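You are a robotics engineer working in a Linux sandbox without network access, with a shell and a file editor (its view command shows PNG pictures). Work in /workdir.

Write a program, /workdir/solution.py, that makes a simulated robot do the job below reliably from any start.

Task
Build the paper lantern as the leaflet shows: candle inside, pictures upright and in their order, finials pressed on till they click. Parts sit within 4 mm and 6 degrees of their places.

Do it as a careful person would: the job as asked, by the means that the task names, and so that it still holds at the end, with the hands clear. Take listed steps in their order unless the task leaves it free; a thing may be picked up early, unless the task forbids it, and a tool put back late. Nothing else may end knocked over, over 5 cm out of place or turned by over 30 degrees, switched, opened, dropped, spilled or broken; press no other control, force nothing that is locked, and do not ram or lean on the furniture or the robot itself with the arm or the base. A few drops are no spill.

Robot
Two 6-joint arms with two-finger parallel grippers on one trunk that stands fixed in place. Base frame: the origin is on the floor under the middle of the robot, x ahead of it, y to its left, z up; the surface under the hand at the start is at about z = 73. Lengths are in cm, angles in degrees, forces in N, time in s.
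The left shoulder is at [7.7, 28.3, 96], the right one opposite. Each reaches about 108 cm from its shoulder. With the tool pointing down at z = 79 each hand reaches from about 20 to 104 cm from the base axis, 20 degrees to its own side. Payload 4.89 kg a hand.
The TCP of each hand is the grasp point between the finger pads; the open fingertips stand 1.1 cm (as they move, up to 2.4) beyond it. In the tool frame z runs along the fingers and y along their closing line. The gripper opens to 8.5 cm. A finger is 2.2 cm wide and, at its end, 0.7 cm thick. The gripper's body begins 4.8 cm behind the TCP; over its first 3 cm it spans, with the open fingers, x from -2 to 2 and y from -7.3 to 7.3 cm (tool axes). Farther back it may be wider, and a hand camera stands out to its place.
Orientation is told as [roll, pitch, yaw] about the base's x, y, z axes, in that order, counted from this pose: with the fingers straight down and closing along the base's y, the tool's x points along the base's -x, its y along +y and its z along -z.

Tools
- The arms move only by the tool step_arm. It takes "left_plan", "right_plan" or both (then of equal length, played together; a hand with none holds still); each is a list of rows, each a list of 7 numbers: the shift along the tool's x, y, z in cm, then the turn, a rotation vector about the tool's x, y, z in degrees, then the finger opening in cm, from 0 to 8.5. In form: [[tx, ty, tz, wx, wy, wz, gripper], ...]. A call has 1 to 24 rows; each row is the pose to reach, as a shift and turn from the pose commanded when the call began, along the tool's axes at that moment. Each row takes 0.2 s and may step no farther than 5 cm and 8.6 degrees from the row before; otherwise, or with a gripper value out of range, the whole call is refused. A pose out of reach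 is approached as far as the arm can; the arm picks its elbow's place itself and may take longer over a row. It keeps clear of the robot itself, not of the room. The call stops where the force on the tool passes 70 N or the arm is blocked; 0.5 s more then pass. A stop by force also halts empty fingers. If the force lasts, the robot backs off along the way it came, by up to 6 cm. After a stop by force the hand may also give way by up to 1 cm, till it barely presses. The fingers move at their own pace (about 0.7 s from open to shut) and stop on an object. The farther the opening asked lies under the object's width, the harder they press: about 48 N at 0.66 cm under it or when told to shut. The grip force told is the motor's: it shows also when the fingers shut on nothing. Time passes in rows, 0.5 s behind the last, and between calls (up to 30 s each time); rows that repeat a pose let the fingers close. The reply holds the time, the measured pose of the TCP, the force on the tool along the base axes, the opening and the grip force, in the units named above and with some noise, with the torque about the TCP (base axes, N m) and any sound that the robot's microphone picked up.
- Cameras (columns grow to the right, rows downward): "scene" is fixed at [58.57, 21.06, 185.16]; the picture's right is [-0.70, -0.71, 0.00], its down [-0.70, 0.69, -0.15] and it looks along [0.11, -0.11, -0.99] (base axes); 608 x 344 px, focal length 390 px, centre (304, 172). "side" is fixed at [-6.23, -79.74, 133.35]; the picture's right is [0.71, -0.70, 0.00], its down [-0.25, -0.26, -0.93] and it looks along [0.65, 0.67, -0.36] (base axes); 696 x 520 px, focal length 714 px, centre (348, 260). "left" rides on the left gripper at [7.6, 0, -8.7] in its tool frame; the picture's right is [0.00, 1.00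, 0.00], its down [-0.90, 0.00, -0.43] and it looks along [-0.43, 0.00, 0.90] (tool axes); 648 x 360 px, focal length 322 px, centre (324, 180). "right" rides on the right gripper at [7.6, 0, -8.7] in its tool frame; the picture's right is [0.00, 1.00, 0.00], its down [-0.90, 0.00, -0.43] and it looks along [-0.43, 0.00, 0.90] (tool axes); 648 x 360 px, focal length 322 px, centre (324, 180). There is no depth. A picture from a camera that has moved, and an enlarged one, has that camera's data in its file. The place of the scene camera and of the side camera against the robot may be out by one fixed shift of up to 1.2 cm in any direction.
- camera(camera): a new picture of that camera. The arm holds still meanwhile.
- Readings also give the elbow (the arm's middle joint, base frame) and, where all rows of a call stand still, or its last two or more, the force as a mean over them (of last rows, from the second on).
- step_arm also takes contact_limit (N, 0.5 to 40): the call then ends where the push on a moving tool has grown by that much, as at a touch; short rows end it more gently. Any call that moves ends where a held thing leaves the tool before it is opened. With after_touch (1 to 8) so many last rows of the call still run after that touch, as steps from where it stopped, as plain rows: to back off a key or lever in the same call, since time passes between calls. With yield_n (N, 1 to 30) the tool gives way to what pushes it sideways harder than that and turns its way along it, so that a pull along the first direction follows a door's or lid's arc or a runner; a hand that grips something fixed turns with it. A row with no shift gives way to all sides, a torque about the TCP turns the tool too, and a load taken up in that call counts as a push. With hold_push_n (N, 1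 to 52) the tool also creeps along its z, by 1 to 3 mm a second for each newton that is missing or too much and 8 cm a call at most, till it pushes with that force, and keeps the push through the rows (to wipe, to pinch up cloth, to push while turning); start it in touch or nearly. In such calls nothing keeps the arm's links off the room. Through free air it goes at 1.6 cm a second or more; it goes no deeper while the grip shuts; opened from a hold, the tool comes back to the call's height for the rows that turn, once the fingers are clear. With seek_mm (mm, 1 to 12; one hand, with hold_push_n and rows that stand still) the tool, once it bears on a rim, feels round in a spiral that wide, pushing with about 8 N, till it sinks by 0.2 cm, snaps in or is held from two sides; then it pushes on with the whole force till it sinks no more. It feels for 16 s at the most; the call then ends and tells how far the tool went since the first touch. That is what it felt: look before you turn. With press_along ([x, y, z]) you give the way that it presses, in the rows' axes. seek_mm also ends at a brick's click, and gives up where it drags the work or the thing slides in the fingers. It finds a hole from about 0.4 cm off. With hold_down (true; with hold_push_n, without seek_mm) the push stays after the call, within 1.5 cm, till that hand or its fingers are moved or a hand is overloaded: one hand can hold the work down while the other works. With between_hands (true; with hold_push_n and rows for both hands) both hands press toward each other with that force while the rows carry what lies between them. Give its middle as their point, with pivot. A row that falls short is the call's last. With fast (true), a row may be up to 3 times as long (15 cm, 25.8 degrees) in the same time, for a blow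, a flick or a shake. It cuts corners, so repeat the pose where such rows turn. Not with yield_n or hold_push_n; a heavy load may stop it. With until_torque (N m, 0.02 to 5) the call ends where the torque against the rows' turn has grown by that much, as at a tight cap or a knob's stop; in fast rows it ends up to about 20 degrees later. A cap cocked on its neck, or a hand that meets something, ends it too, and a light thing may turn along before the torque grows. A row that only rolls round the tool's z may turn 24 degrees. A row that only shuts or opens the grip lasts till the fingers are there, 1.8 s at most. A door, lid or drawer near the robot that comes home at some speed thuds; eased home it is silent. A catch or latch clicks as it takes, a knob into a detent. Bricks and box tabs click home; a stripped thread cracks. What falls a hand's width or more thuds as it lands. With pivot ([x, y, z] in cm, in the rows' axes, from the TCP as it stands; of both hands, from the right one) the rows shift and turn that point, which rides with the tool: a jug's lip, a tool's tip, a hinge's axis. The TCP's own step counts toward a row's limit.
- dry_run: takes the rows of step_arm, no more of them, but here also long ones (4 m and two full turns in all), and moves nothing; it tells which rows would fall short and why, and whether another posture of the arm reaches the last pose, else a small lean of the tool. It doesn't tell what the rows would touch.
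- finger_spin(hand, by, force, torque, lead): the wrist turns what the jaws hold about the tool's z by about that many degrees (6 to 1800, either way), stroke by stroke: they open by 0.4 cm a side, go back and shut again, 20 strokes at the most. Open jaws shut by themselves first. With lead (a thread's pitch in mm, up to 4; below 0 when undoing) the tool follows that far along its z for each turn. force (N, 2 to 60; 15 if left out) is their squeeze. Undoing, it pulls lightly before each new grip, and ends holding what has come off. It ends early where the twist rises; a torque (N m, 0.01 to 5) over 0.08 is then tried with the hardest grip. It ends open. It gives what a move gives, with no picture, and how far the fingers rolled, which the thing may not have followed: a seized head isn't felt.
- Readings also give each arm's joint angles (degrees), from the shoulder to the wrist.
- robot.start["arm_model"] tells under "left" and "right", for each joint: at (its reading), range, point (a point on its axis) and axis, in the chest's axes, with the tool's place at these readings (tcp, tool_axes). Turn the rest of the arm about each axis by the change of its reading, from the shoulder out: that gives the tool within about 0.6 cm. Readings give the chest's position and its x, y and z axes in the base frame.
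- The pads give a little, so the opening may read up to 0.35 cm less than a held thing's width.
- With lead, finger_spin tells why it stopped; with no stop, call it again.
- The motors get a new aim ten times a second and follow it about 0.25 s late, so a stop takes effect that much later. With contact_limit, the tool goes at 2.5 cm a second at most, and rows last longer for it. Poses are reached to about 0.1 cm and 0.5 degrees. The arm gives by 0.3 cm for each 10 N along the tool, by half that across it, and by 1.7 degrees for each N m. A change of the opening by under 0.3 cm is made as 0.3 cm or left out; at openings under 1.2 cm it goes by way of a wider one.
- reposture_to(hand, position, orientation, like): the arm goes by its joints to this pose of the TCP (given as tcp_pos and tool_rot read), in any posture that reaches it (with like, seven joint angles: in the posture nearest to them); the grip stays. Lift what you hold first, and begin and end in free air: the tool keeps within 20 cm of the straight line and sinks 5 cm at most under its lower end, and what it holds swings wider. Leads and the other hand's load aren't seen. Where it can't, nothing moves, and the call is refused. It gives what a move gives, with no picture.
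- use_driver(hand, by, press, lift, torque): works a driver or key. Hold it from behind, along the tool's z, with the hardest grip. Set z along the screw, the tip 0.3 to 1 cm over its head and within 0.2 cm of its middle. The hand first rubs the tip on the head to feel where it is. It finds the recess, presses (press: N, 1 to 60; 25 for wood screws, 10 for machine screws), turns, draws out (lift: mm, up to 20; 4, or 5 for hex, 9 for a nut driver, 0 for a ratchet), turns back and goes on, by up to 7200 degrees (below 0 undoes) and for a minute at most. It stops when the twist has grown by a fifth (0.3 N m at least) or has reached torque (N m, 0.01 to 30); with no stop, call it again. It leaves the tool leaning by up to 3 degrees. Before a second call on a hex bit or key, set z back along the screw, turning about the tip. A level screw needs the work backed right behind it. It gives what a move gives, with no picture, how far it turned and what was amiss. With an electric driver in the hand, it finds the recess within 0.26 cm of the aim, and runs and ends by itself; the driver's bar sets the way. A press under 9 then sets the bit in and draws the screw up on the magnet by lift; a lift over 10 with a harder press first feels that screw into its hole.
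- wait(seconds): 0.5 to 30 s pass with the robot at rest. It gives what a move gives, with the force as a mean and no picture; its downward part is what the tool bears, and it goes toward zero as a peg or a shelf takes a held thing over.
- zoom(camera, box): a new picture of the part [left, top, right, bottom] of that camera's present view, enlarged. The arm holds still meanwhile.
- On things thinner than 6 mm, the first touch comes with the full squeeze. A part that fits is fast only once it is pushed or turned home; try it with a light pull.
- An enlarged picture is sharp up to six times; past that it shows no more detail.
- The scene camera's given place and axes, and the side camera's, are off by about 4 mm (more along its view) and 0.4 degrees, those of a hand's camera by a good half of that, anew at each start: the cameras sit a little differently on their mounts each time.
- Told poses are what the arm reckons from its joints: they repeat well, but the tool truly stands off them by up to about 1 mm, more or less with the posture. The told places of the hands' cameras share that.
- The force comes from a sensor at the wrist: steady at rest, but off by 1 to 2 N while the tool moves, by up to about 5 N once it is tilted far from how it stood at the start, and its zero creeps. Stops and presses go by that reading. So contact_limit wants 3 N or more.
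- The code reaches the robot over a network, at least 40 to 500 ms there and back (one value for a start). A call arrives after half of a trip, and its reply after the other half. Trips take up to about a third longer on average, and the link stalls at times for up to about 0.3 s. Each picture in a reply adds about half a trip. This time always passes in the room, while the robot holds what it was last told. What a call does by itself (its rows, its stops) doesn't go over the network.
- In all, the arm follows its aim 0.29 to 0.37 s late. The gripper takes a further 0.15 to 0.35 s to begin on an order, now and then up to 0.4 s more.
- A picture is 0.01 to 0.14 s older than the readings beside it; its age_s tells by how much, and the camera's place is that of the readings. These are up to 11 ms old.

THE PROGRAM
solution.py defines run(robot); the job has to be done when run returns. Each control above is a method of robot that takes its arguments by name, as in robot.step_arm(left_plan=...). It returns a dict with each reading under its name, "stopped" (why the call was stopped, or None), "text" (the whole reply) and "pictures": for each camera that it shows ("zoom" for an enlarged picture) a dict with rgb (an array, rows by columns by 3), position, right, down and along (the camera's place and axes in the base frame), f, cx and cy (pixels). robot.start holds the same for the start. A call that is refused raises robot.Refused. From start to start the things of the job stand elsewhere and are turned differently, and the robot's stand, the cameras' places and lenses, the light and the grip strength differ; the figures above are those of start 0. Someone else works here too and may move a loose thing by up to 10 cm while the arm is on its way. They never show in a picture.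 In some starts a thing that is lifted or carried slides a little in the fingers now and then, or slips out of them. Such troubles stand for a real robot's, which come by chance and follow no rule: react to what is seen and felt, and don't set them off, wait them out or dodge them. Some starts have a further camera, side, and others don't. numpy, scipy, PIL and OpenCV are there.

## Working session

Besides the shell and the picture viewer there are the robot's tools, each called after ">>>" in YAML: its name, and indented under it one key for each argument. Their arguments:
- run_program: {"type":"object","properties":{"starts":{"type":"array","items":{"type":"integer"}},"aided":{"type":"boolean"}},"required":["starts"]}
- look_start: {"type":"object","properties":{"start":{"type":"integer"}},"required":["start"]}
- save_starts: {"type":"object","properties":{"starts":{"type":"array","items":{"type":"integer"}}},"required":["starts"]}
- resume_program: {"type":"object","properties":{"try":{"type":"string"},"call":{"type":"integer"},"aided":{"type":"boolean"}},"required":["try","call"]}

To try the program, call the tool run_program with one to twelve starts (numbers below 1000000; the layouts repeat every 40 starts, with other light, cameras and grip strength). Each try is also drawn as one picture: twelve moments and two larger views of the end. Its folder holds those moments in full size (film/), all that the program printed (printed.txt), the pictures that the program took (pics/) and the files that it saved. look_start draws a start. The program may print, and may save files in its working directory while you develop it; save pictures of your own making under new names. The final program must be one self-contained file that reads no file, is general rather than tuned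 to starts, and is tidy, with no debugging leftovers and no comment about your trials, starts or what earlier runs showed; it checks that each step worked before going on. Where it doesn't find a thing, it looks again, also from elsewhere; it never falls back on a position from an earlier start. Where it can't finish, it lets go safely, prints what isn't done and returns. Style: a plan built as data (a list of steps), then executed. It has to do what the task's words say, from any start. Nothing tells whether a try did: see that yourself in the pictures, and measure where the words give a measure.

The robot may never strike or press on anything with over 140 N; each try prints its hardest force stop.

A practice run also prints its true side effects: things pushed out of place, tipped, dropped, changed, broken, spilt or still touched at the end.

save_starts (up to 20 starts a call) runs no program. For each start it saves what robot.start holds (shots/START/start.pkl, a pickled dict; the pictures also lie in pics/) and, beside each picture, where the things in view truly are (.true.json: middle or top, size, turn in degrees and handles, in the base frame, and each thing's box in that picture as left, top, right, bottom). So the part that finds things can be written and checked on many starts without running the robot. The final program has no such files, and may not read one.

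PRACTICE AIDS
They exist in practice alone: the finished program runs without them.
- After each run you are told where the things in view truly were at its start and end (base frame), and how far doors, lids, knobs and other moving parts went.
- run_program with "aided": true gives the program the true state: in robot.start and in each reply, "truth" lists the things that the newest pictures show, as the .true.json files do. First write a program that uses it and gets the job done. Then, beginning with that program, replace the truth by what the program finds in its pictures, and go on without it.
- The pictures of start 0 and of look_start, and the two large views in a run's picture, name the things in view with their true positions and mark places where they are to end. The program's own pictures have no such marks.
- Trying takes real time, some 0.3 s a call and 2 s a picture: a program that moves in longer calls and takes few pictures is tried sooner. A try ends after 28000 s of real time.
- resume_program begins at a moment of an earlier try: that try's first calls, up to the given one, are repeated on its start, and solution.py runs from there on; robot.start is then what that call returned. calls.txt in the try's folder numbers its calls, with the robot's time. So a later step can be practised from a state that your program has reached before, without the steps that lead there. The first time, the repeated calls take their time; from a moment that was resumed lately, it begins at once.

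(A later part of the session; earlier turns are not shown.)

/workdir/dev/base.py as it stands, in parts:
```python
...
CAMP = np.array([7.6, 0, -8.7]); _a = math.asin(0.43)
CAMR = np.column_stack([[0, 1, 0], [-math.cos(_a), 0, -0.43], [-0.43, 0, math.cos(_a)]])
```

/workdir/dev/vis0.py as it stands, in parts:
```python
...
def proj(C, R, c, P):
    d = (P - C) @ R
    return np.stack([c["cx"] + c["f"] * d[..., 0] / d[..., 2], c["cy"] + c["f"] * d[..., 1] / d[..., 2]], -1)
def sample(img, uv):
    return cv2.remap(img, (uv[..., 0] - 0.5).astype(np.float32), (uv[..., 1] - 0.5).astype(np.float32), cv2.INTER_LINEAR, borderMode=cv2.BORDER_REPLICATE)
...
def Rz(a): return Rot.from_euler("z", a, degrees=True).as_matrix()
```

>>> run_program:
  starts: [23]

```text
start 23: the program ran to its end; ended at 79 s after 54 calls; force stops 0; side effects: hl post3 is still touched; picture: runs/007_start23/film.png
truly, at the start (base frame, cm): lantern plinth middle [76.7, -2.7, 74.8], turned 5.0 degrees; lantern post middle [92.0, 39.5, 84.0], turned -90.0 degrees; lantern post middle [92.0, 33.5, 84.0], turned -90.0 degrees; lantern post middle [92.0, 27.5, 84.0], turned -90.0 degrees; lantern post middle [92.0, 21.5, 84.0], turned -90.0 degrees; plum panel middle [71.1, -25.9, 80.1], turned -86.0 degrees; lattice strip middle [79.8, -38.1, 75.1], turned -86.0 degrees; orchid panel middle [79.1, -25.4, 80.1], turned -86.0 degrees; lattice strip middle [75.8, -38.4, 75.1], turned -86.0 degrees; chrysanthemum panel middle [67.1, -26.1, 80.1], turned -86.0 degrees; lattice strip middle [71.8, -38.6, 75.1], turned -86.0 degrees; bamboo panel middle [75.1, -25.6, 80.1], turned -86.0 degrees; lattice strip middle [67.8, -38.9, 75.1], turned -86.0 degrees; candle holder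 middle [86.0, 20.4, 74.5], turned -66.0 degrees; battery candle middle [76.2, 41.7, 77.4], turned -67.0 degrees; top frame middle [89.4, -36.1, 74.9], turned -86.0 degrees
truly, at the end (base frame, cm): lantern plinth middle [76.7, -2.7, 74.8], turned 5.0 degrees; lantern post middle [92.0, 39.5, 84.0], turned -90.0 degrees; lantern post middle [92.0, 33.5, 84.0], turned -90.0 degrees; lantern post middle [92.0, 27.5, 84.0], turned -90.0 degrees; lantern post middle [80.0, 10.0, 92.0], turned -91.0 degrees; plum panel middle [71.1, -25.9, 80.1], turned -86.0 degrees; lattice strip middle [79.8, -38.1, 75.1], turned -86.0 degrees; orchid panel middle [79.1, -25.4, 80.1], turned -86.0 degrees; lattice strip middle [75.8, -38.4, 75.1], turned -86.0 degrees; chrysanthemum panel middle [67.1, -26.1, 80.1], turned -86.0 degrees; lattice strip middle [71.8, -38.6, 75.1], turned -86.0 degrees; bamboo panel middle [75.1, -25.6, 80.1], turned -86.0 degrees; lattice strip middle [67.8, -38.9, 75.1], turned -86.0 degrees; candle holder middle [86.0, 20.4, 74.5], turned -66.0 degrees; battery candle middle [76.2, 41.7, 77.4], turned -67.0 degrees; top frame middle [89.4, -36.1, 74.9], turned -86.0 degrees
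clock: 71.0
left_tcp_pos: [91.98, 21.45, 83.98]
left_tool_rot: [-0.1, -44.8, 0.0]
left_wrist_force: [3.4, -1.8, 1.6]
left_mean force: [3.31, -1.58, 1.79]
left_torque: [0.21, 0.41, 0.18]
left_opening: 1.79
left_grip_force: 43.1
left_joint angles: [5.8, 54.6, 0.0, 78.0, 177.2, 94.0, 4.1]
left_elbow: [40.41, 37.79, 120.6]
right_tcp_pos: [54.98, -30.01, 108.0]
right_tool_rot: [0.0, 0.1, 0.1]
right_wrist_force: [-0.5, -0.3, -0.5]
right_mean force: [-0.34, -0.34, -0.14]
right_torque: [0.03, -0.08, 0.0]
right_opening: 8.5
right_grip_force: 0.0
right_joint angles: [-1.6, 0.0, 0.0, 99.3, 99.2, 90.0, -1.7]
right_elbow: [5.99, -41.31, 138.5]
left joints allow a turn about the tool's z of: [180.0, -170.0]
chest position: [-0.0, 0.01, 96.01]
chest axes: [[1.0, 0.0, 0.0], [0.0, 1.0, 0.0], [0.0, 0.0, 1.0]]
```

```bash
cd /workdir; cat > dev/show.py <<'EOF'
import sys,pickle,cv2,numpy as np
S=pickle.load(open(sys.argv[1],'rb')); cols=int(sys.argv[2]); idx=[int(a) for a in sys.argv[3:]]
ims=[]
for i in idx:
    im=np.ascontiguousarray((255*(S[i]['rgb']/255.)**0.7).astype(np.uint8)); cv2.putText(im,f"{i} {S[i]['tag']}",(3,14),0,0.5,(255,255,0),1); ims.append(im)
while len(ims)%cols: ims.append(ims[0]*0)
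cv2.imwrite('/workdir/dev/a.png',np.vstack([np.hstack(ims[k:k+cols]) for k in range(0,len(ims),cols)])[:,:,::-1])
print([(i,c['tag']) for i,c in enumerate(S)])
EOF
python3 dev/show.py runs/007_start23/shots.pkl 3 0 1 2 3 4 5 6 7 8 9 10 11 12 13 14
```

```text
[(0, 'post top'), (1, 'post foot'), (2, 'post above'), (3, 'tray'), (4, 'held'), (5, 'held'), (6, 'grip side'), (7, 'grip open'), (8, 'grip 3.5'), (9, 'grip 0'), (10, 'panel'), (11, 'strip'), (12, 'panel tops'), (13, 'frame'), (14, 'tenon'), (15, 'pin'), (16, 'all')]
```

View /workdir/dev/a.png

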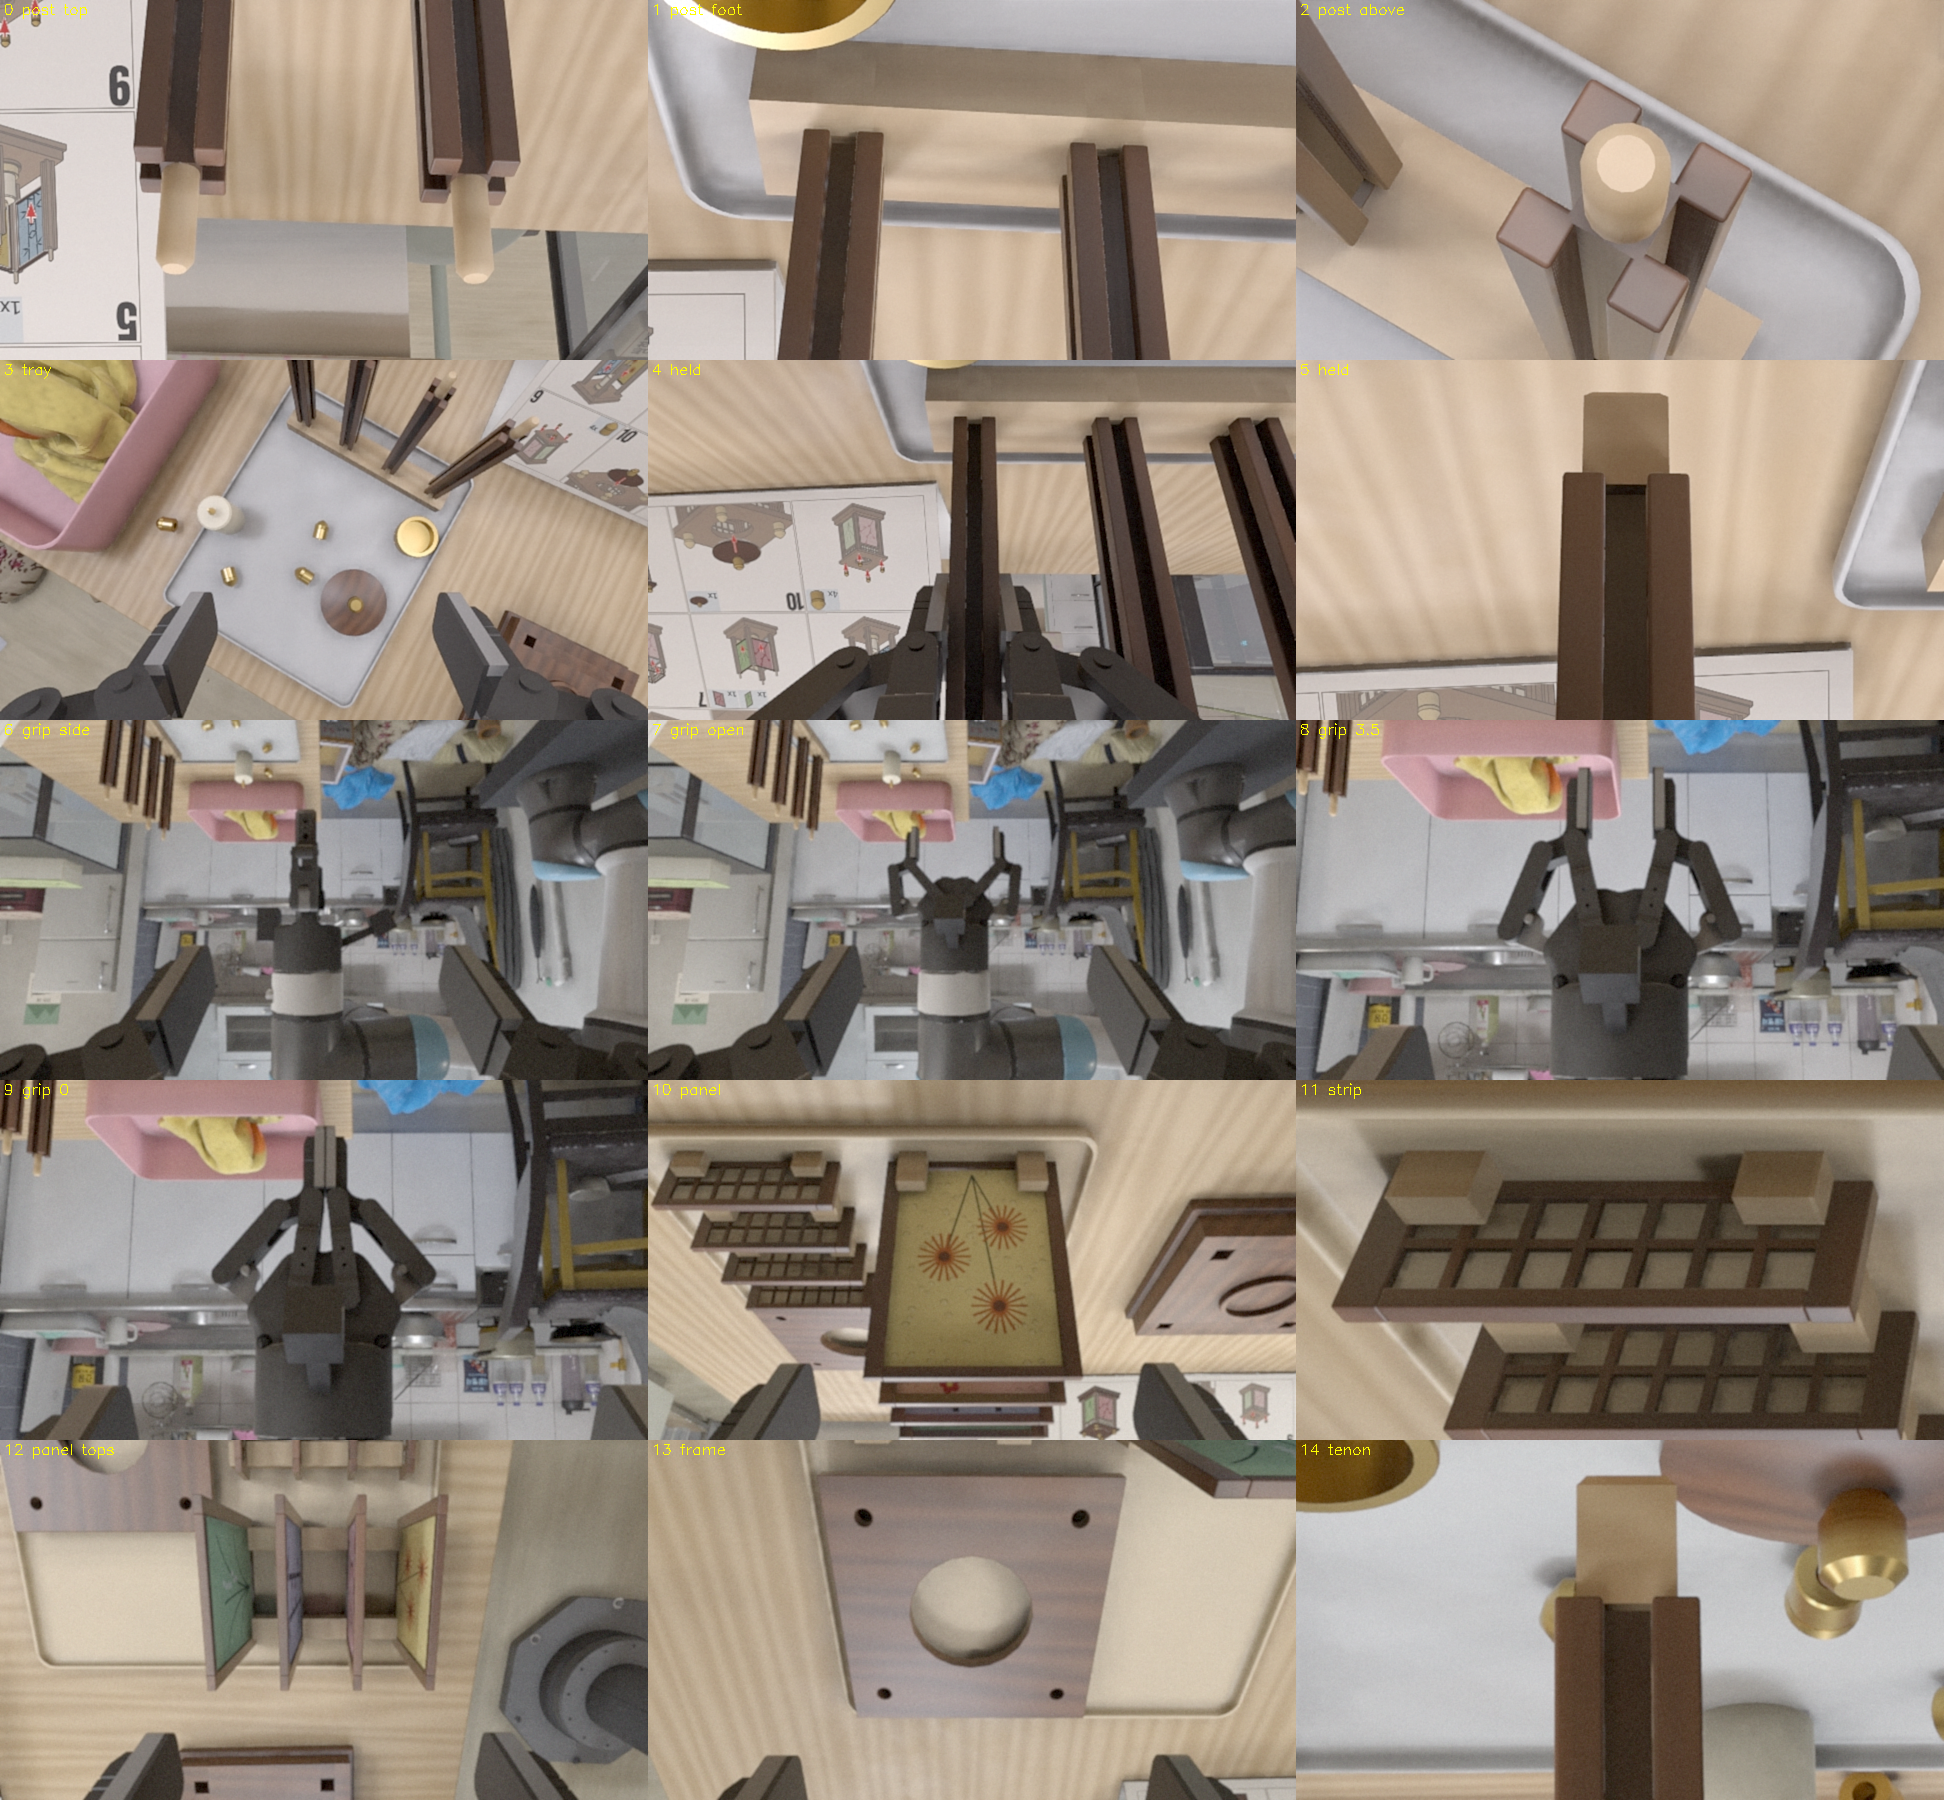

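```bash
cd /workdir; cat > dev/meas.py <<'EOF'
import sys; sys.path.insert(0,'/workdir/dev')
from vis0 import *
from scipy.signal import find_peaks
CAL={'left':[0.307,-0.09,-0.407,-0.069,0.147,-0.37],'right':[-0.194,-0.106,-0.085,-0.01,0.107,-0.055]}
def cam(c):
    x=np.array(CAL[c['side']])
    R=np.column_stack([c['right'],c['down'],c['along']]); U,_,V=np.linalg.svd(R); R=U@V
    tR=R@CAMR.T
    return c['tp']+tR@(CAMP+x[:3]), R@Rot.from_rotvec(x[3:],degrees=True).as_matrix()
def line(c,O,d,a,b,name='',side=None,th=0.12):
    s=np.arange(a,b,0.005); P=np.array(O,float)+s[:,None]*np.array(d,float)
    img=np.log(c['rgb'].astype(np.float32)+12)
    side=np.zeros(3) if side is None else np.array(side)
    pr=np.mean([sample(img,proj(*cam(c),c,P+k*side)[None])[0] for k in np.linspace(-1,1,7)],0)
    g=gaussian_filter1d(pr,4,axis=0,order=1); m=np.linalg.norm(g,axis=1)*20
    pk,_=find_peaks(m,prominence=th)
    print(name,' '.join(f"{s[k]:.3f}({'+' if g[k].sum()>0 else '-'}{m[k]:.1f})" for k in pk))
def rect(c,O,u,v,a,b,k,out=None):
    A,B=np.meshgrid(np.arange(a[0],a[1],1/k),np.arange(b[1],b[0],-1/k))
    P=np.array(O,float)+A[...,None]*np.array(u)+B[...,None]*np.array(v)
    im=np.ascontiguousarray((255*(sample(c['rgb'],proj(*cam(c),c,P))/255.)**0.7).astype(np.uint8))
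    for x in np.arange(math.ceil(a[0]),a[1]): cv2.line(im,(int((x-a[0])*k),0),(int((x-a[0])*k),8),(255,0,0)); cv2.putText(im,f"{x:.0f}",(int((x-a[0])*k),20),0,.4,(255,0,0))
    for y in np.arange(math.ceil(b[0]),b[1]): cv2.line(im,(0,int((b[1]-y)*k)),(8,int((b[1]-y)*k)),(255,0,0)); cv2.putText(im,f"{y:.0f}",(10,int((b[1]-y)*k)),0,.4,(255,0,0))
    return im
EOF
python3 - <<'EOF'
import sys; sys.path.insert(0,'/workdir/dev')
from meas import *
S=pickle.load(open('runs/007_start23/shots.pkl','rb'))
X,Y,Z=np.eye(3)
line(S[14],[80,9.1,85],X,-1.5,1.5,'ribs R',Z*.2)
line(S[14],[80,9.4,82.7],X,-1.5,1.5,'tenon R',Z*.2)
line(S[14],[80.6,9.1,0],Z,81,85,'shoulder R')
line(S[14],[80.2,9.4,0],Z,80.5,85,'tenon end R',X*.1)
line(S[5],[79.1,10,85],Y,-1.5,1.5,'ribs L',Z*.2)
line(S[5],[79.4,10,82.7],Y,-1.5,1.5,'tenon L',Z*.2)
line(S[5],[79.1,10.6,0],Z,81,85,'shoulder L')
line(S[5],[79.4,10.2,0],Z,80.5,85,'tenon end L')
line(S[0],[91.1,22.15,0],Z,90,96,'post top')
line(S[0],[92,21.5,0],Z,90,96,'pin top')
line(S[0],[92,21.5,93.8],Y,-1,1,'pin dia')
line(S[1],[91.1,22.15,0],Z,72,78,'post foot')
line(S[2],[92,21.5,92.5],X,-1.5,1.5,'top X'); line(S[2],[92,21.5,92.5],Y,-1.5,1.5,'top Y')
line(S[2],[92,22.1,92.5],X,-1.5,1.5,'top X rib')
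u=Rz(4)@X; v=Rz(4)@Y
line(S[12],[73,-25.75,86.8],u,-8,8,'panel tops',v*1)
line(S[12],[71.1,-25.9,86.8],v,-6,6,'panel len')
line(S[10],np.array([67.1,-26.1,0])-.25*u,Z,72,88,'panel vert',v*.1)
line(S[10],np.array([67.1,-26.1,85])-.25*u,v,-6,6,'panel hor',Z*.1)
line(S[10],np.array([67.1,-26.1,0])-.25*u+3.3*v,Z,72,80,'block',v*.1)
line(S[11],np.array([67.8,-38.9,0])-.25*u+.6*v,Z,72,78,'strip vert',v*.1)
line(S[11],np.array([67.8,-38.9,0])-.25*u+3.3*v,Z,72,78,'strip block',v*.1)
line(S[13],[89.4,-36.1,75.4],u,-9,9,'frame');line(S[13],[89.4,-36.1,75.4],v,-9,9,'frame')
line(S[13],np.array([89.4,-36.1,75.4])-5.5*u,v,-9,9,'frame holes')
a=rect(S[2],[92,21.5,92.5],X,Y,(-1.5,1.5),(-1.5,1.5),120)
b=rect(S[14],[80,9.4,0],X,Z,(-1.5,1.5),(81.01,84.01),120)
c=rect(S[6],[60,10,105],X,Z,(-12,18),(-4,32),10)
d=rect(S[8],[60,10,105],X,Z,(-9,9),(-4,14),20)
cv2.imwrite('dev/a.png',np.hstack([i[:360] for i in (a,b,c,d)])[:,:,::-1])
EOF
```

```text
ribs R -0.925(-3.1) -0.360(+0.8) -0.305(-2.4) 0.115(-0.2) 0.245(+1.3) 0.655(+0.2) 0.855(+3.4)
tenon R -0.645(-2.0) 0.610(+0.7)
shoulder R 81.785(-1.4) 83.110(-0.9) 83.300(-1.0) 83.660(-0.2) 83.895(+0.2) 83.955(-0.3) 84.075(+0.3) 84.180(-0.2) 84.335(+0.2) 84.385(-0.5) 84.440(+0.5) 84.510(-0.2) 84.715(-0.2) 84.855(-0.2)
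tenon end R 81.525(-2.6) 81.645(+0.8) 82.695(-0.2) 83.270(-2.3) 83.515(-0.1) 83.570(+0.2) 83.995(-0.2) 84.040(+0.2) 84.220(+0.3) 84.305(-0.2) 84.600(+0.2) 84.655(-0.2)
ribs L -0.895(-4.6) -0.835(+0.2) -0.335(+0.9) -0.280(-2.3) 0.040(+0.1) 0.265(-0.3) 0.330(+0.9) 0.895(+3.4) 1.295(-0.1)
tenon L -0.640(-2.6) 0.630(+2.5)
shoulder L 81.865(-1.7) 81.985(-0.3) 82.270(-0.2) 82.370(+0.2) 82.975(-0.3) 83.115(-0.4) 83.260(-1.5) 83.375(-0.2) 83.425(+0.2) 83.585(-0.2) 83.645(+0.2) 83.705(-0.1) 84.375(+0.1) 84.655(-0.2)
tenon end L 81.505(-1.8) 82.410(-0.2) 83.205(-4.0) 83.325(-0.4) 83.385(+1.5) 83.485(+0.4) 83.580(-0.4) 83.640(+0.2) 83.710(+0.2) 83.990(+0.2) 84.110(+0.3) 84.280(-0.2) 84.385(+0.3) 84.445(-0.2) 84.510(+0.2) 84.555(-0.3) 84.745(-0.2)
post top 90.035(+0.2) 90.340(-0.2) 90.580(+0.1) 92.280(+1.6) 92.545(-0.2) 92.675(-2.9) 92.740(+0.3) 92.860(-0.2) 93.010(+2.6) 93.340(+0.9) 93.855(-0.5) 95.720(-0.9)
pin top 90.165(+0.2) 90.415(-0.2) 90.510(-0.2) 90.650(-0.3) 90.950(+0.3) 91.005(-0.4) 91.080(+0.2) 91.380(+0.3) 91.440(-0.2) 91.670(+0.2) 92.060(+2.4) 92.765(+0.2) 94.415(+0.7) 94.650(-0.8) 95.350(-0.9) 95.620(-0.2)
pin dia -0.815(-0.8) -0.765(+0.8) -0.395(-1.8) -0.205(+0.2) 0.090(+0.1) 0.370(-0.5)
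post foot 72.535(-1.0) 73.540(+0.2) 74.540(+1.3) 75.160(-0.4) 75.300(-1.9) 75.380(+0.2) 75.535(-0.2) 75.670(+0.2) 77.360(+0.2) 77.690(+0.2) 77.940(+0.2)
top X -1.160(-1.9) -1.030(-0.4) -0.930(+0.2) -0.875(-0.3) -0.780(+1.7) -0.440(+1.2) 0.040(+1.1) 0.505(-0.8) 0.650(-1.2) 0.825(+1.3) 0.945(-1.3)
top Y -1.035(-0.9) -0.935(-2.9) -0.825(-0.4) -0.745(-0.3) -0.645(-0.3) -0.525(+3.1) -0.420(+1.3) -0.340(-0.4) -0.120(+0.2) 0.110(+0.4) 0.175(-0.4) 0.470(-1.4) 0.625(+1.4)
top X rib -1.105(-1.0) -0.970(-1.3) -0.920(+1.3) -0.415(-1.1) -0.365(+1.8) -0.030(-1.2) 0.215(-1.1) 0.265(+1.9) 0.775(-0.7) 0.825(+1.9) 0.940(-1.1)
panel tops -6.050(-0.5) -5.680(+0.2) -5.580(-0.5) -5.475(+1.1) -4.930(-0.3) -4.575(-0.3) -3.725(-0.8) -3.610(+0.5) -3.345(+0.2) -2.065(+0.7) -1.565(-0.4) -1.205(-0.6) 1.285(+0.4) 1.535(+0.2) 1.740(+0.2) 1.890(-0.3) 2.005(+0.6) 2.495(-0.7) 3.590(-0.4) 3.750(+0.6) 3.890(-0.2) 4.190(+0.2) 5.860(-1.0) 5.985(+1.3) 6.455(+0.6)
panel len -5.845(+0.2) -5.525(+0.2) -5.065(-0.8) -4.535(+0.2) -4.225(-0.2) -4.125(+0.3) -2.875(-0.2) -2.325(+0.2) -0.075(+0.1) 1.760(+0.1) 1.865(-0.1) 4.070(-0.3) 4.190(+0.3) 4.990(+0.4)
panel vert 73.320(-1.0) 73.730(+0.4) 73.975(+0.4) 74.465(-0.4) 74.860(+0.3) 82.590(-0.4) 82.720(+0.4) 83.090(-0.5) 83.210(+0.6) 83.595(-0.4) 83.710(+0.4) 86.030(-0.2) 86.295(-0.8) 86.660(-0.2) 86.805(+2.0) 87.030(-1.0) 87.560(-0.8) 87.695(-0.2) 87.780(+0.2) 87.960(+1.5)
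panel hor -5.850(+0.2) -4.975(-1.3) -4.155(+0.6) -3.885(+0.2) -3.220(-0.1) -1.555(-0.2) 3.830(-0.1) 4.085(-1.1) 4.515(+0.2) 4.915(+2.2)
block 72.400(-0.4) 72.830(+0.2) 74.860(+0.2) 75.640(-0.6) 75.950(+0.2)
strip vert 73.005(-0.1) 73.445(-1.5) 73.855(+0.2) 73.930(-0.4) 74.545(+0.1) 75.050(+0.2) 75.275(-0.4) 75.965(+0.2) 76.025(-0.2) 76.240(+0.2) 76.355(+0.7) 76.725(-0.2) 76.860(+1.7) 77.280(-2.4) 77.715(+0.2) 77.905(+0.2)
strip block 72.560(-0.8) 72.810(-0.1) 73.340(+0.2) 73.905(+0.6) 74.475(-0.2) 74.680(-2.0) 74.850(+0.3) 75.055(-0.5) 75.325(-0.8) 75.430(+2.0) 76.015(+0.1) 76.145(-0.2) 76.395(-1.1) 76.645(-0.1) 76.865(+1.9) 77.285(-3.0) 77.370(+0.3) 77.485(+0.7)
frame -8.505(-0.2) -8.250(-0.2) -7.725(-0.2) -7.530(+0.8) -4.775(+0.1) -3.540(+0.4) 2.240(-0.6) 2.525(-0.5) 2.885(+0.5) 3.465(+0.9) 7.495(+0.2)
frame -8.200(+0.2) -7.975(-0.8) -7.625(+0.5) -3.635(-0.4) -3.445(+0.3) 2.065(-0.1) 2.870(-0.3) 3.215(+0.3) 3.450(+0.5) 7.380(+0.6)
frame holes -8.145(+0.2) -7.965(-0.8) -7.685(+0.3) -6.015(-1.3) -5.665(-1.3) -5.530(+0.3) -5.455(-0.2) -5.300(+0.4) -5.185(+2.4) -4.440(+0.1) 5.055(-2.8) 5.210(+0.6) 5.280(-0.3) 5.465(-0.2) 5.535(+0.7) 5.880(+1.8) 7.415(+0.5)
```

View /workdir/dev/a.png

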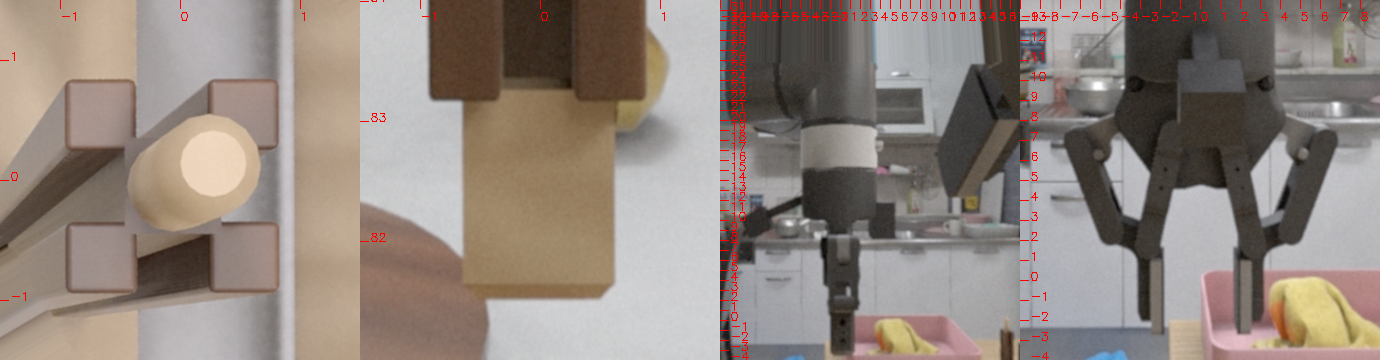

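```bash
mkdir -p /workdir/src; cd /workdir; cat > src/a_geometry.py <<'EOF'
"""Builds the paper lantern of the leaflet with two arms.

One hand carries each part while the other hand's camera watches it, so that the part and
its seat are measured together just before they are joined.  Lengths are cm, angles degrees.
"""
import itertools
import math

import cv2
import numpy as np
from scipy.ndimage import gaussian_filter1d, map_coordinates, maximum_filter
from scipy.optimize import least_squares
from scipy.spatial.transform import Rotation

X, Y, Z = np.eye(3)


# ---------------------------------------------------------------- poses

def pose(position=(0, 0, 0), axes=None):
    T = np.eye(4)
    T[:3, 3] = position
    if axes is not None:
        T[:3, :3] = axes
    return T


def turn(axis, degrees):
    return pose(axes=Rotation.from_rotvec(np.multiply(axis, degrees), degrees=True).as_matrix())


def upright(position, yaw=0.0):
    return pose(position) @ turn(Z, yaw)


def nudge(six):
    """A small motion: three shifts, then a rotation vector."""
    return pose(six[:3], Rotation.from_rotvec(six[3:], degrees=True).as_matrix())


def inverse(T):
    return pose(-T[:3, :3].T @ T[:3, 3], T[:3, :3].T)


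def difference(A, B):
    """The six numbers of the motion from A to B, in A's axes."""
    D = inverse(A) @ B
    return np.r_[D[:3, 3], Rotation.from_matrix(D[:3, :3]).as_rotvec(degrees=True)]


def apart(A, B):
    six = difference(A, B)
    return np.linalg.norm(six[:3]), np.linalg.norm(six[3:])


def apply(T, points):
    return np.asarray(points, float) @ T[:3, :3].T + T[:3, 3]


def raised(T, height):
    return pose(Z * height) @ T


def yaw_of(T):
    return math.degrees(math.atan2(T[1, 0], T[0, 0]))


def tilt_of(T):
    return math.degrees(math.acos(min(1.0, max(-1.0, T[2, 2]))))


def unit(v):
    return v / (np.linalg.norm(v, axis=-1, keepdims=True) + 1e-12)


def direction(degrees):
    return np.array([math.cos(math.radians(degrees)), math.sin(math.radians(degrees)), 0.0])


FINGERS_DOWN = pose(axes=np.diag([-1.0, 1.0, -1.0]))


def hand_pose(position, yaw, lean=0.0, roll=0.0):
    """Fingers down, then leaning towards the heading yaw; a negative lean lifts the camera."""
    return upright(position, yaw) @ turn(X, roll) @ turn(Y, -lean) @ FINGERS_DOWN


# ---------------------------------------------------------------- the arms' build

SHOULDER = np.array([6.0, 42.0, 96.0])
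UPPER_ARM, FOREARM, SIDE_STEP, WRIST, HAND = 42.5, 39.2, 13.4, 10.0, 24.2
JOINT_RANGE = np.array([[-120, 120], [-60, 105], [14, 150], [10, 255], [22, 158], [-171, 171]], float)
MIRROR = {"left": np.eye(4), "right": np.diag([1.0, -1.0, 1.0, 1.0])}
CAMERA_SINE = 0.43
CAMERA_COSINE = math.sqrt(1 - CAMERA_SINE ** 2)
CAMERA = pose([7.6, 0, -8.7], np.array([[0, 1, 0], [-CAMERA_COSINE, 0, -CAMERA_SINE],
                                        [-CAMERA_SINE, 0, CAMERA_COSINE]]).T)
VIEW_SIZE, VIEW_FOCAL = np.array([648.0, 360.0]), 321.5


def cross(a, b):
    return np.array([a[1] * b[2] - a[2] * b[1], a[2] * b[0] - a[0] * b[2], a[0] * b[1] - a[1] * b[0]])


def forward(side, joints):
    """The tool's pose and the arm's links as balls (x, y, z, radius)."""
    q = np.radians(joints)
    out = np.array([math.cos(q[0]), -math.sin(q[0]), 0.0])
    across = cross(Z, out)

    def ray(angle):
        return Z * math.cos(angle) + out * math.sin(angle)

    bend = q[1] + q[2] - q[3] + math.pi / 2
    link = ray(bend)
    along = ray(bend + math.pi / 2) * math.sin(q[4]) - across * math.cos(q[4])
    elbow = SHOULDER + UPPER_ARM * ray(q[1])
    first = elbow + FOREARM * ray(q[1] + q[2])
    second = first - SIDE_STEP * across
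    third = second + WRIST * link
    x = -link * math.cos(q[5]) + cross(along, link) * math.sin(q[5])
    T = pose(third + HAND * along, np.array([x, cross(along, x), along]).T)
    balls = [(*(elbow + (first - elbow) * s), 5.0) for s in np.linspace(0, 1, 8)]
    balls += [(*(SHOULDER + (elbow - SHOULDER) * s - 13.7 * across), 7.0) for s in (0.5, 0.75, 1.0)]
    balls += [(*p, 4.8) for p in (first + 1.5 * across, (first + second) / 2, second, second - 2 * link,
                                  (second + third) / 2, third, third - 2 * along)]
    M = MIRROR[side]
    return M @ T @ M, np.array(balls) @ M


def joints_for(side, T):
    """The elbow-up joint angles that reach T with some room to spare, or None."""
    T = MIRROR[side] @ T @ MIRROR[side]
    x, along = T[:3, 0], T[:3, 2]
    third = T[:3, 3] - HAND * along - SHOULDER
    spread = math.hypot(third[0], third[1])
    if spread < SIDE_STEP + 1:
        return None
    heading = math.atan2(third[1], third[0]) + math.asin(SIDE_STEP / spread)
    out = np.array([math.cos(heading), math.sin(heading), 0.0])
    bend = math.atan2(-along[2], along @ out)
    link = Z * math.cos(bend) + out * math.sin(bend)
    first = third - WRIST * link
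    reach, rise = first @ out, first[2]
    cosine = (reach ** 2 + rise ** 2 - UPPER_ARM ** 2 - FOREARM ** 2) / (2 * UPPER_ARM * FOREARM)
    if abs(cosine) > 1:
        return None
    elbow = math.acos(cosine)
    lift = math.atan2(reach, rise) - math.atan2(FOREARM * math.sin(elbow), UPPER_ARM + FOREARM * cosine)
    q = np.degrees([-heading, lift, elbow, lift + elbow + math.pi / 2 - bend,
                    math.acos(min(1.0, max(-1.0, -along @ cross(Z, out)))),
                    math.atan2(x @ cross(along, link), -x @ link)])
    return q if np.all((q >= JOINT_RANGE[:, 0]) & (q <= JOINT_RANGE[:, 1])) else None


def fingertip(opening):
    """How far the fingertips stand beyond the TCP at this opening."""
    return 2.4 - 5.7 * (1 - math.sqrt(1 - ((opening / 2 - 0.6) / 5.7) ** 2))


def hand_balls(opening):
    """The gripper and its camera as balls in the tool's frame."""
    half, tip = opening / 2, fingertip(opening)
    balls = [(8.3, 0, -9.8, 2.0), (5.4, 0, -11.3, 1.0), (-3.9, 0, -9.6, 1.9)]
    balls += [(0, 0, z, 3.9) for z in (-11.5, -14.5, -17.5, -20.5)]
    balls += [(2.5 * math.cos(a), 2.5 * math.sin(a), -9.2, 1.4) for a in np.arange(8) * math.pi / 4]
    balls += [(0, y, -6.8, 2.1) for y in (-2, 0, 2)]
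    for s in (-1, 1):
        balls += [(x, s * (half + 0.35), tip - 0.35, 0.35) for x in (-0.72, 0, 0.72)]
        balls += [(x, s * (half + 0.55), tip - z, 0.55) for x in (-0.55, 0.55) for z in (1.3, 2.2, 3.1)]
        knuckle, elbow = np.array([half + 1.5, tip - 4.9]), np.array([5.3 + 0.1 * half, -7.2 - 0.2 * half])
        balls += [(0, s * y, z, 1.35) for y, z in np.linspace(knuckle, elbow, 4)]
        balls += [(x, s * y, z, 0.7) for x in (-1.25, 1.25)
                  for y, z in np.linspace([half + 0.7, tip - 4.6], [1.6, -6.5], 3)]
    return np.array(balls)


def moved_balls(T, balls):
    return np.c_[apply(T, balls[:, :3]), balls[:, 3]]


def ball_gap(a, b):
    return (np.linalg.norm(a[:, None, :3] - b[None, :, :3], axis=2) - a[:, 3:] - b[:, 3]).min()
EOF
cat > dev/collect1.py <<'EOF'
import pickle
class DArm:
    def __init__(s, robot, side):
        s.robot, s.side = robot, side; s.take(robot.start); s.aim = s.T.copy(); s.g = 8.5; s.shots=[]
    def take(s, r):
        s.r = r
        s.T = pose(r[s.side+"_tcp_pos"], Rotation.from_euler("xyz", r[s.side+"_tool_rot"], degrees=True).as_matrix()) @ FINGERS_DOWN
    def play(s, P, g=None, **kw):
        s.g = s.g if g is None else g
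        for k in range(0, len(P), 24):
            rows = [[*map(float, difference(s.aim, T)), s.g] for T in P[k:k+24]]
            r = s.robot.step_arm(**{s.side+"_plan": rows}, **kw); s.take(r); s.aim = P[k:k+24][-1]
            if r["stopped"] or apart(s.aim, s.T)[0] > 0.6:
                print("STOP", r["stopped"], apart(s.aim, s.T)); s.aim = s.T.copy(); break
        return r
    def line(s, T, g=None, step=4.5, hold=0, **kw):
        d = difference(s.aim, T); n = max(1, math.ceil(max(np.linalg.norm(d[:3])/step, np.linalg.norm(d[3:])/8)))
        return s.play([s.aim @ nudge(d*k/n) for k in list(range(1,n+1))+[n]*hold], g, **kw)
    def swing(s, T, g=None):
        a = np.delete(s.r[s.side+"_joint angles"], 2); b = joints_for(s.side, T); assert b is not None, T
        n = 1
        while True:
            P = [s.aim] + [forward(s.side, a+(b-a)*k/n)[0] for k in range(1, n+1)]
            if all(apart(x,y)[0] < 4.6 and apart(x,y)[1] < 8.2 for x,y in zip(P,P[1:])): break
            n += 1
        return s.play(P[1:]+P[-1:], g)
    def view(s, P, yaw, lean, dist, up=8):
        H = hand_pose([0,0,0], yaw, lean)
        T = pose(np.array(P) - apply(H @ CAMERA, [0, -dist*math.sin(math.radians(up)), dist*math.cos(math.radians(up))])) @ H
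        if joints_for(s.side, T) is None: print("skip", P, yaw, lean); return False
        s.swing(T); return True
    def shot(s, P=None, k=1, tag=""):
        if k == 1: c = s.robot.camera(camera=s.side)["pictures"][s.side]
        else:
            d = apply(inverse(s.T @ CAMERA), P); u, v = 324+321.5*d[0]/d[2], 180+321.5*d[1]/d[2]
            w, h = 324/k, 180/k; u = min(max(u,w),648-w); v = min(max(v,h),360-h)
            c = s.robot.zoom(camera=s.side, box=[u-w,v-h,u+w,v+h])["pictures"]["zoom"]
        s.shots.append(dict(c, tp=s.T[:3,3].copy(), tR=s.T[:3,:3].copy(), side=s.side, tag=tag, opening=s.r[s.side+"_opening"]))
EOF
cat src/a_geometry.py dev/collect1.py > solution.py; cat >> solution.py <<'EOF'
def run(robot):
    L, R = DArm(robot, "left"), DArm(robot, "right")
    R.line(pose([45,-40,112]) @ FINGERS_DOWN); L.line(pose([50,35,112]) @ FINGERS_DOWN)
    for y, yaw in ((45, 170), (12, 145)):
        L.view([80, y, 73], yaw, -25, 50); L.shot(tag="survey")
    L.swing(hand_pose([45,45,112], 90))
    for y, yaw in ((-25, -150),):
        R.view([80, y, 73], yaw, -25, 50); R.shot(tag="survey")
    pickle.dump(L.shots + R.shots, open("shots.pkl", "wb"))
EOF
```

```text
(no output)
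```

>>> run_program:
  starts: [1,9,13,38]

```text
start 1: the program ran to its end; ended at 20 s after 9 calls; force stops 0; side effects: none; picture: runs/008_start1/film.png
truly, at the start (base frame, cm): lantern plinth middle [76.9, 6.5, 74.8], turned 44.0 degrees; lantern post middle [92.0, 49.5, 84.0], turned -90.0 degrees; lantern post middle [92.0, 43.5, 84.0], turned -90.0 degrees; lantern post middle [92.0, 37.5, 84.0], turned -90.0 degrees; lantern post middle [92.0, 31.5, 84.0], turned -90.0 degrees; plum panel middle [69.4, -16.6, 80.1], turned -85.0 degrees; lattice strip middle [78.4, -28.6, 75.1], turned -85.0 degrees; orchid panel middle [77.4, -15.8, 80.1], turned -85.0 degrees; lattice strip middle [74.5, -28.9, 75.1], turned -85.0 degrees; chrysanthemum panel middle [65.5, -16.9, 80.1], turned -85.0 degrees; lattice strip middle [70.5, -29.3, 75.1], turned -85.0 degrees; bamboo panel middle [73.4, -16.2, 80.1], turned -85.0 degrees; lattice strip middle [66.5, -29.7, 75.1], turned -85.0 degrees; candle holder middle [68.0, 47.0, 74.5], turned -145.0 degrees; battery candle middle [65.7, 58.4, 77.0], turned 140.0 degrees; top frame middle [88.1, -26.3, 74.9], turned -85.0 degrees
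truly, at the end (base frame, cm): lantern plinth middle [76.9, 6.5, 74.8], turned 44.0 degrees; lantern post middle [92.0, 49.5, 84.0], turned -90.0 degrees; lantern post middle [92.0, 43.5, 84.0], turned -90.0 degrees; lantern post middle [92.0, 37.5, 84.0], turned -90.0 degrees; lantern post middle [92.0, 31.5, 84.0], turned -90.0 degrees; plum panel middle [69.4, -16.6, 80.1], turned -85.0 degrees; lattice strip middle [78.4, -28.6, 75.1], turned -85.0 degrees; orchid panel middle [77.4, -15.8, 80.1], turned -85.0 degrees; lattice strip middle [74.5, -28.9, 75.1], turned -85.0 degrees; chrysanthemum panel middle [65.5, -16.9, 80.1], turned -85.0 degrees; lattice strip middle [70.5, -29.3, 75.1], turned -85.0 degrees; bamboo panel middle [73.4, -16.2, 80.1], turned -85.0 degrees; lattice strip middle [66.5, -29.7, 75.1], turned -85.0 degrees; candle holder middle [68.0, 47.0, 74.5], turned -145.0 degrees; battery candle middle [65.7, 58.4, 77.0], turned 140.0 degrees; top frame middle [88.1, -26.3, 74.9], turned -85.0 degrees

start 9: the program ran to its end; ended at 19 s after 9 calls; force stops 0; side effects: none; picture: runs/008_start9/film.png
truly, at the start (base frame, cm): lantern plinth middle [87.6, 4.4, 74.8], turned 86.0 degrees; lantern post middle [92.0, 49.5, 84.0], turned -90.0 degrees; lantern post middle [92.0, 43.5, 84.0], turned -90.0 degrees; lantern post middle [92.0, 37.5, 84.0], turned -90.0 degrees; lantern post middle [92.0, 31.5, 84.0], turned -90.0 degrees; plum panel middle [72.9, -15.9, 80.1], turned -91.0 degrees; lattice strip middle [80.6, -28.8, 75.1], turned -91.0 degrees; orchid panel middle [80.9, -16.0, 80.1], turned -91.0 degrees; lattice strip middle [76.6, -28.7, 75.1], turned -91.0 degrees; chrysanthemum panel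 middle [68.9, -15.8, 80.1], turned -91.0 degrees; lattice strip middle [72.6, -28.7, 75.1], turned -91.0 degrees; bamboo panel middle [76.9, -16.0, 80.1], turned -91.0 degrees; lattice strip middle [68.6, -28.6, 75.1], turned -91.0 degrees; candle holder middle [74.8, 49.3, 74.5], turned 0.0 degrees; battery candle middle [78.0, 58.5, 77.0], turned 165.0 degrees; top frame middle [90.4, -27.6, 74.9], turned -91.0 degrees
truly, at the end (base frame, cm): lantern plinth middle [87.6, 4.4, 74.8], turned 86.0 degrees; lantern post middle [92.0, 49.5, 84.0], turned -90.0 degrees; lantern post middle [92.0, 43.5, 84.0], turned -90.0 degrees; lantern post middle [92.0, 37.5, 84.0], turned -90.0 degrees; lantern post middle [92.0, 31.5, 84.0], turned -90.0 degrees; plum panel middle [72.9, -15.9, 80.1], turned -91.0 degrees; lattice strip middle [80.6, -28.8, 75.1], turned -91.0 degrees; orchid panel middle [80.9, -16.0, 80.1], turned -91.0 degrees; lattice strip middle [76.6, -28.7, 75.1], turned -91.0 degrees; chrysanthemum panel middle [68.9, -15.8, 80.1], turned -91.0 degrees; lattice strip middle [72.6, -28.7, 75.1], turned -91.0 degrees; bamboo panel middle [76.9, -16.0, 80.1], turned -91.0 degrees; lattice strip middle [68.6, -28.6, 75.1], turned -91.0 degrees; candle holder middle [74.8, 49.3, 74.5], turned 0.0 degrees; battery candle middle [78.0, 58.5, 77.0], turned 165.0 degrees; top frame middle [90.4, -27.6, 74.9], turned -91.0 degrees

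start 13: the program ran to its end; ended at 21 s after 9 calls; force stops 0; side effects: none; picture: runs/008_start13/film.png
truly, at the start (base frame, cm): lantern plinth middle [80.6, 20.7, 74.8], turned -60.0 degrees; lantern post middle [97.0, 59.5, 84.0], turned -90.0 degrees; lantern post middle [97.0, 53.5, 84.0], turned -90.0 degrees; lantern post middle [97.0, 47.5, 84.0], turned -90.0 degrees; lantern post middle [97.0, 41.5, 84.0], turned -90.0 degrees; plum panel middle [77.1, -4.1, 80.1], turned -92.0 degrees; lattice strip middle [84.5, -17.2, 75.1], turned -92.0 degrees; orchid panel middle [85.1, -4.4, 80.1], turned -92.0 degrees; lattice strip middle [80.5, -17.1, 75.1], turned -92.0 degrees; chrysanthemum panel middle [73.1, -4.0, 80.1], turned -92.0 degrees; lattice strip middle [76.5, -16.9, 75.1], turned -92.0 degrees; bamboo panel middle [81.1, -4.3, 80.1], turned -92.0 degrees; lattice strip middle [72.5, -16.8, 75.1], turned -92.0 degrees; candle holder middle [79.5, 61.0, 74.5], turned 75.0 degrees; battery candle middle [79.8, 68.6, 77.0], turned -59.0 degrees; top frame middle [94.4, -16.1, 74.9], turned -92.0 degrees
truly, at the end (base frame, cm): lantern plinth middle [80.6, 20.7, 74.8], turned -60.0 degrees; lantern post middle [97.0, 59.5, 84.0], turned -90.0 degrees; lantern post middle [97.0, 53.5, 84.0], turned -90.0 degrees; lantern post middle [97.0, 47.5, 84.0], turned -90.0 degrees; lantern post middle [97.0, 41.5, 84.0], turned -90.0 degrees; plum panel middle [77.1, -4.1, 80.1], turned -92.0 degrees; lattice strip middle [84.5, -17.2, 75.1], turned -92.0 degrees; orchid panel middle [85.1, -4.4, 80.1], turned -92.0 degrees; lattice strip middle [80.5, -17.1, 75.1], turned -92.0 degrees; chrysanthemum panel middle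 [73.1, -4.0, 80.1], turned -92.0 degrees; lattice strip middle [76.5, -16.9, 75.1], turned -92.0 degrees; bamboo panel middle [81.1, -4.3, 80.1], turned -92.0 degrees; lattice strip middle [72.5, -16.8, 75.1], turned -92.0 degrees; candle holder middle [79.5, 61.0, 74.5], turned 75.0 degrees; battery candle middle [79.8, 68.6, 77.0], turned -59.0 degrees; top frame middle [94.4, -16.1, 74.9], turned -92.0 degrees

start 38: the program ran to its end; ended at 22 s after 9 calls; force stops 0; side effects: none; picture: runs/008_start38/film.png
truly, at the start (base frame, cm): lantern plinth middle [89.1, 14.2, 74.8], turned 71.0 degrees; lantern post middle [97.7, 51.6, 84.0], turned -96.0 degrees; lantern post middle [97.0, 45.7, 84.0], turned -96.0 degrees; lantern post middle [96.4, 39.7, 84.0], turned -96.0 degrees; lantern post middle [95.8, 33.7, 84.0], turned -96.0 degrees; plum panel middle [75.8, -11.6, 80.1], turned -87.0 degrees; lattice strip middle [84.3, -24.0, 75.1], turned -87.0 degrees; orchid panel middle [83.8, -11.2, 80.1], turned -87.0 degrees; lattice strip middle [80.3, -24.2, 75.1], turned -87.0 degrees; chrysanthemum panel middle [71.8, -11.8, 80.1], turned -87.0 degrees; lattice strip middle [76.3, -24.4, 75.1], turned -87.0 degrees; bamboo panel middle [79.8, -11.4, 80.1], turned -87.0 degrees; lattice strip middle [72.3, -24.6, 75.1], turned -87.0 degrees; candle holder middle [80.0, 62.8, 74.1], turned -89.0 degrees; battery candle middle [89.5, 63.3, 77.0], turned -14.0 degrees; top frame middle [94.0, -22.1, 74.9], turned -87.0 degrees
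truly, at the end (base frame, cm): lantern plinth middle [89.1, 14.2, 74.8], turned 71.0 degrees; lantern post middle [97.7, 51.6, 84.0], turned -96.0 degrees; lantern post middle [97.0, 45.7, 84.0], turned -96.0 degrees; lantern post middle [96.4, 39.7, 84.0], turned -96.0 degrees; lantern post middle [95.8, 33.7, 84.0], turned -96.0 degrees; plum panel middle [75.8, -11.6, 80.1], turned -87.0 degrees; lattice strip middle [84.3, -24.0, 75.1], turned -87.0 degrees; orchid panel middle [83.8, -11.2, 80.1], turned -87.0 degrees; lattice strip middle [80.3, -24.2, 75.1], turned -87.0 degrees; chrysanthemum panel middle [71.8, -11.8, 80.1], turned -87.0 degrees; lattice strip middle [76.3, -24.4, 75.1], turned -87.0 degrees; bamboo panel middle [79.8, -11.4, 80.1], turned -87.0 degrees; lattice strip middle [72.3, -24.6, 75.1], turned -87.0 degrees; candle holder middle [80.0, 62.8, 74.1], turned -89.0 degrees; battery candle middle [89.5, 63.3, 77.0], turned -14.0 degrees; top frame middle [94.0, -22.1, 74.9], turned -87.0 degrees
```

```bash
cd /workdir; python3 - <<'EOF'
import pickle,cv2,numpy as np
rows=[]
for s in (1,9,13,38):
    S=pickle.load(open(f'runs/008_start{s}/shots.pkl','rb'))
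    rows.append(np.hstack([c['rgb'] for c in S]))
cv2.imwrite('dev/a.png',np.vstack(rows)[:,:,::-1])
EOF
```

```text
(no output)
```

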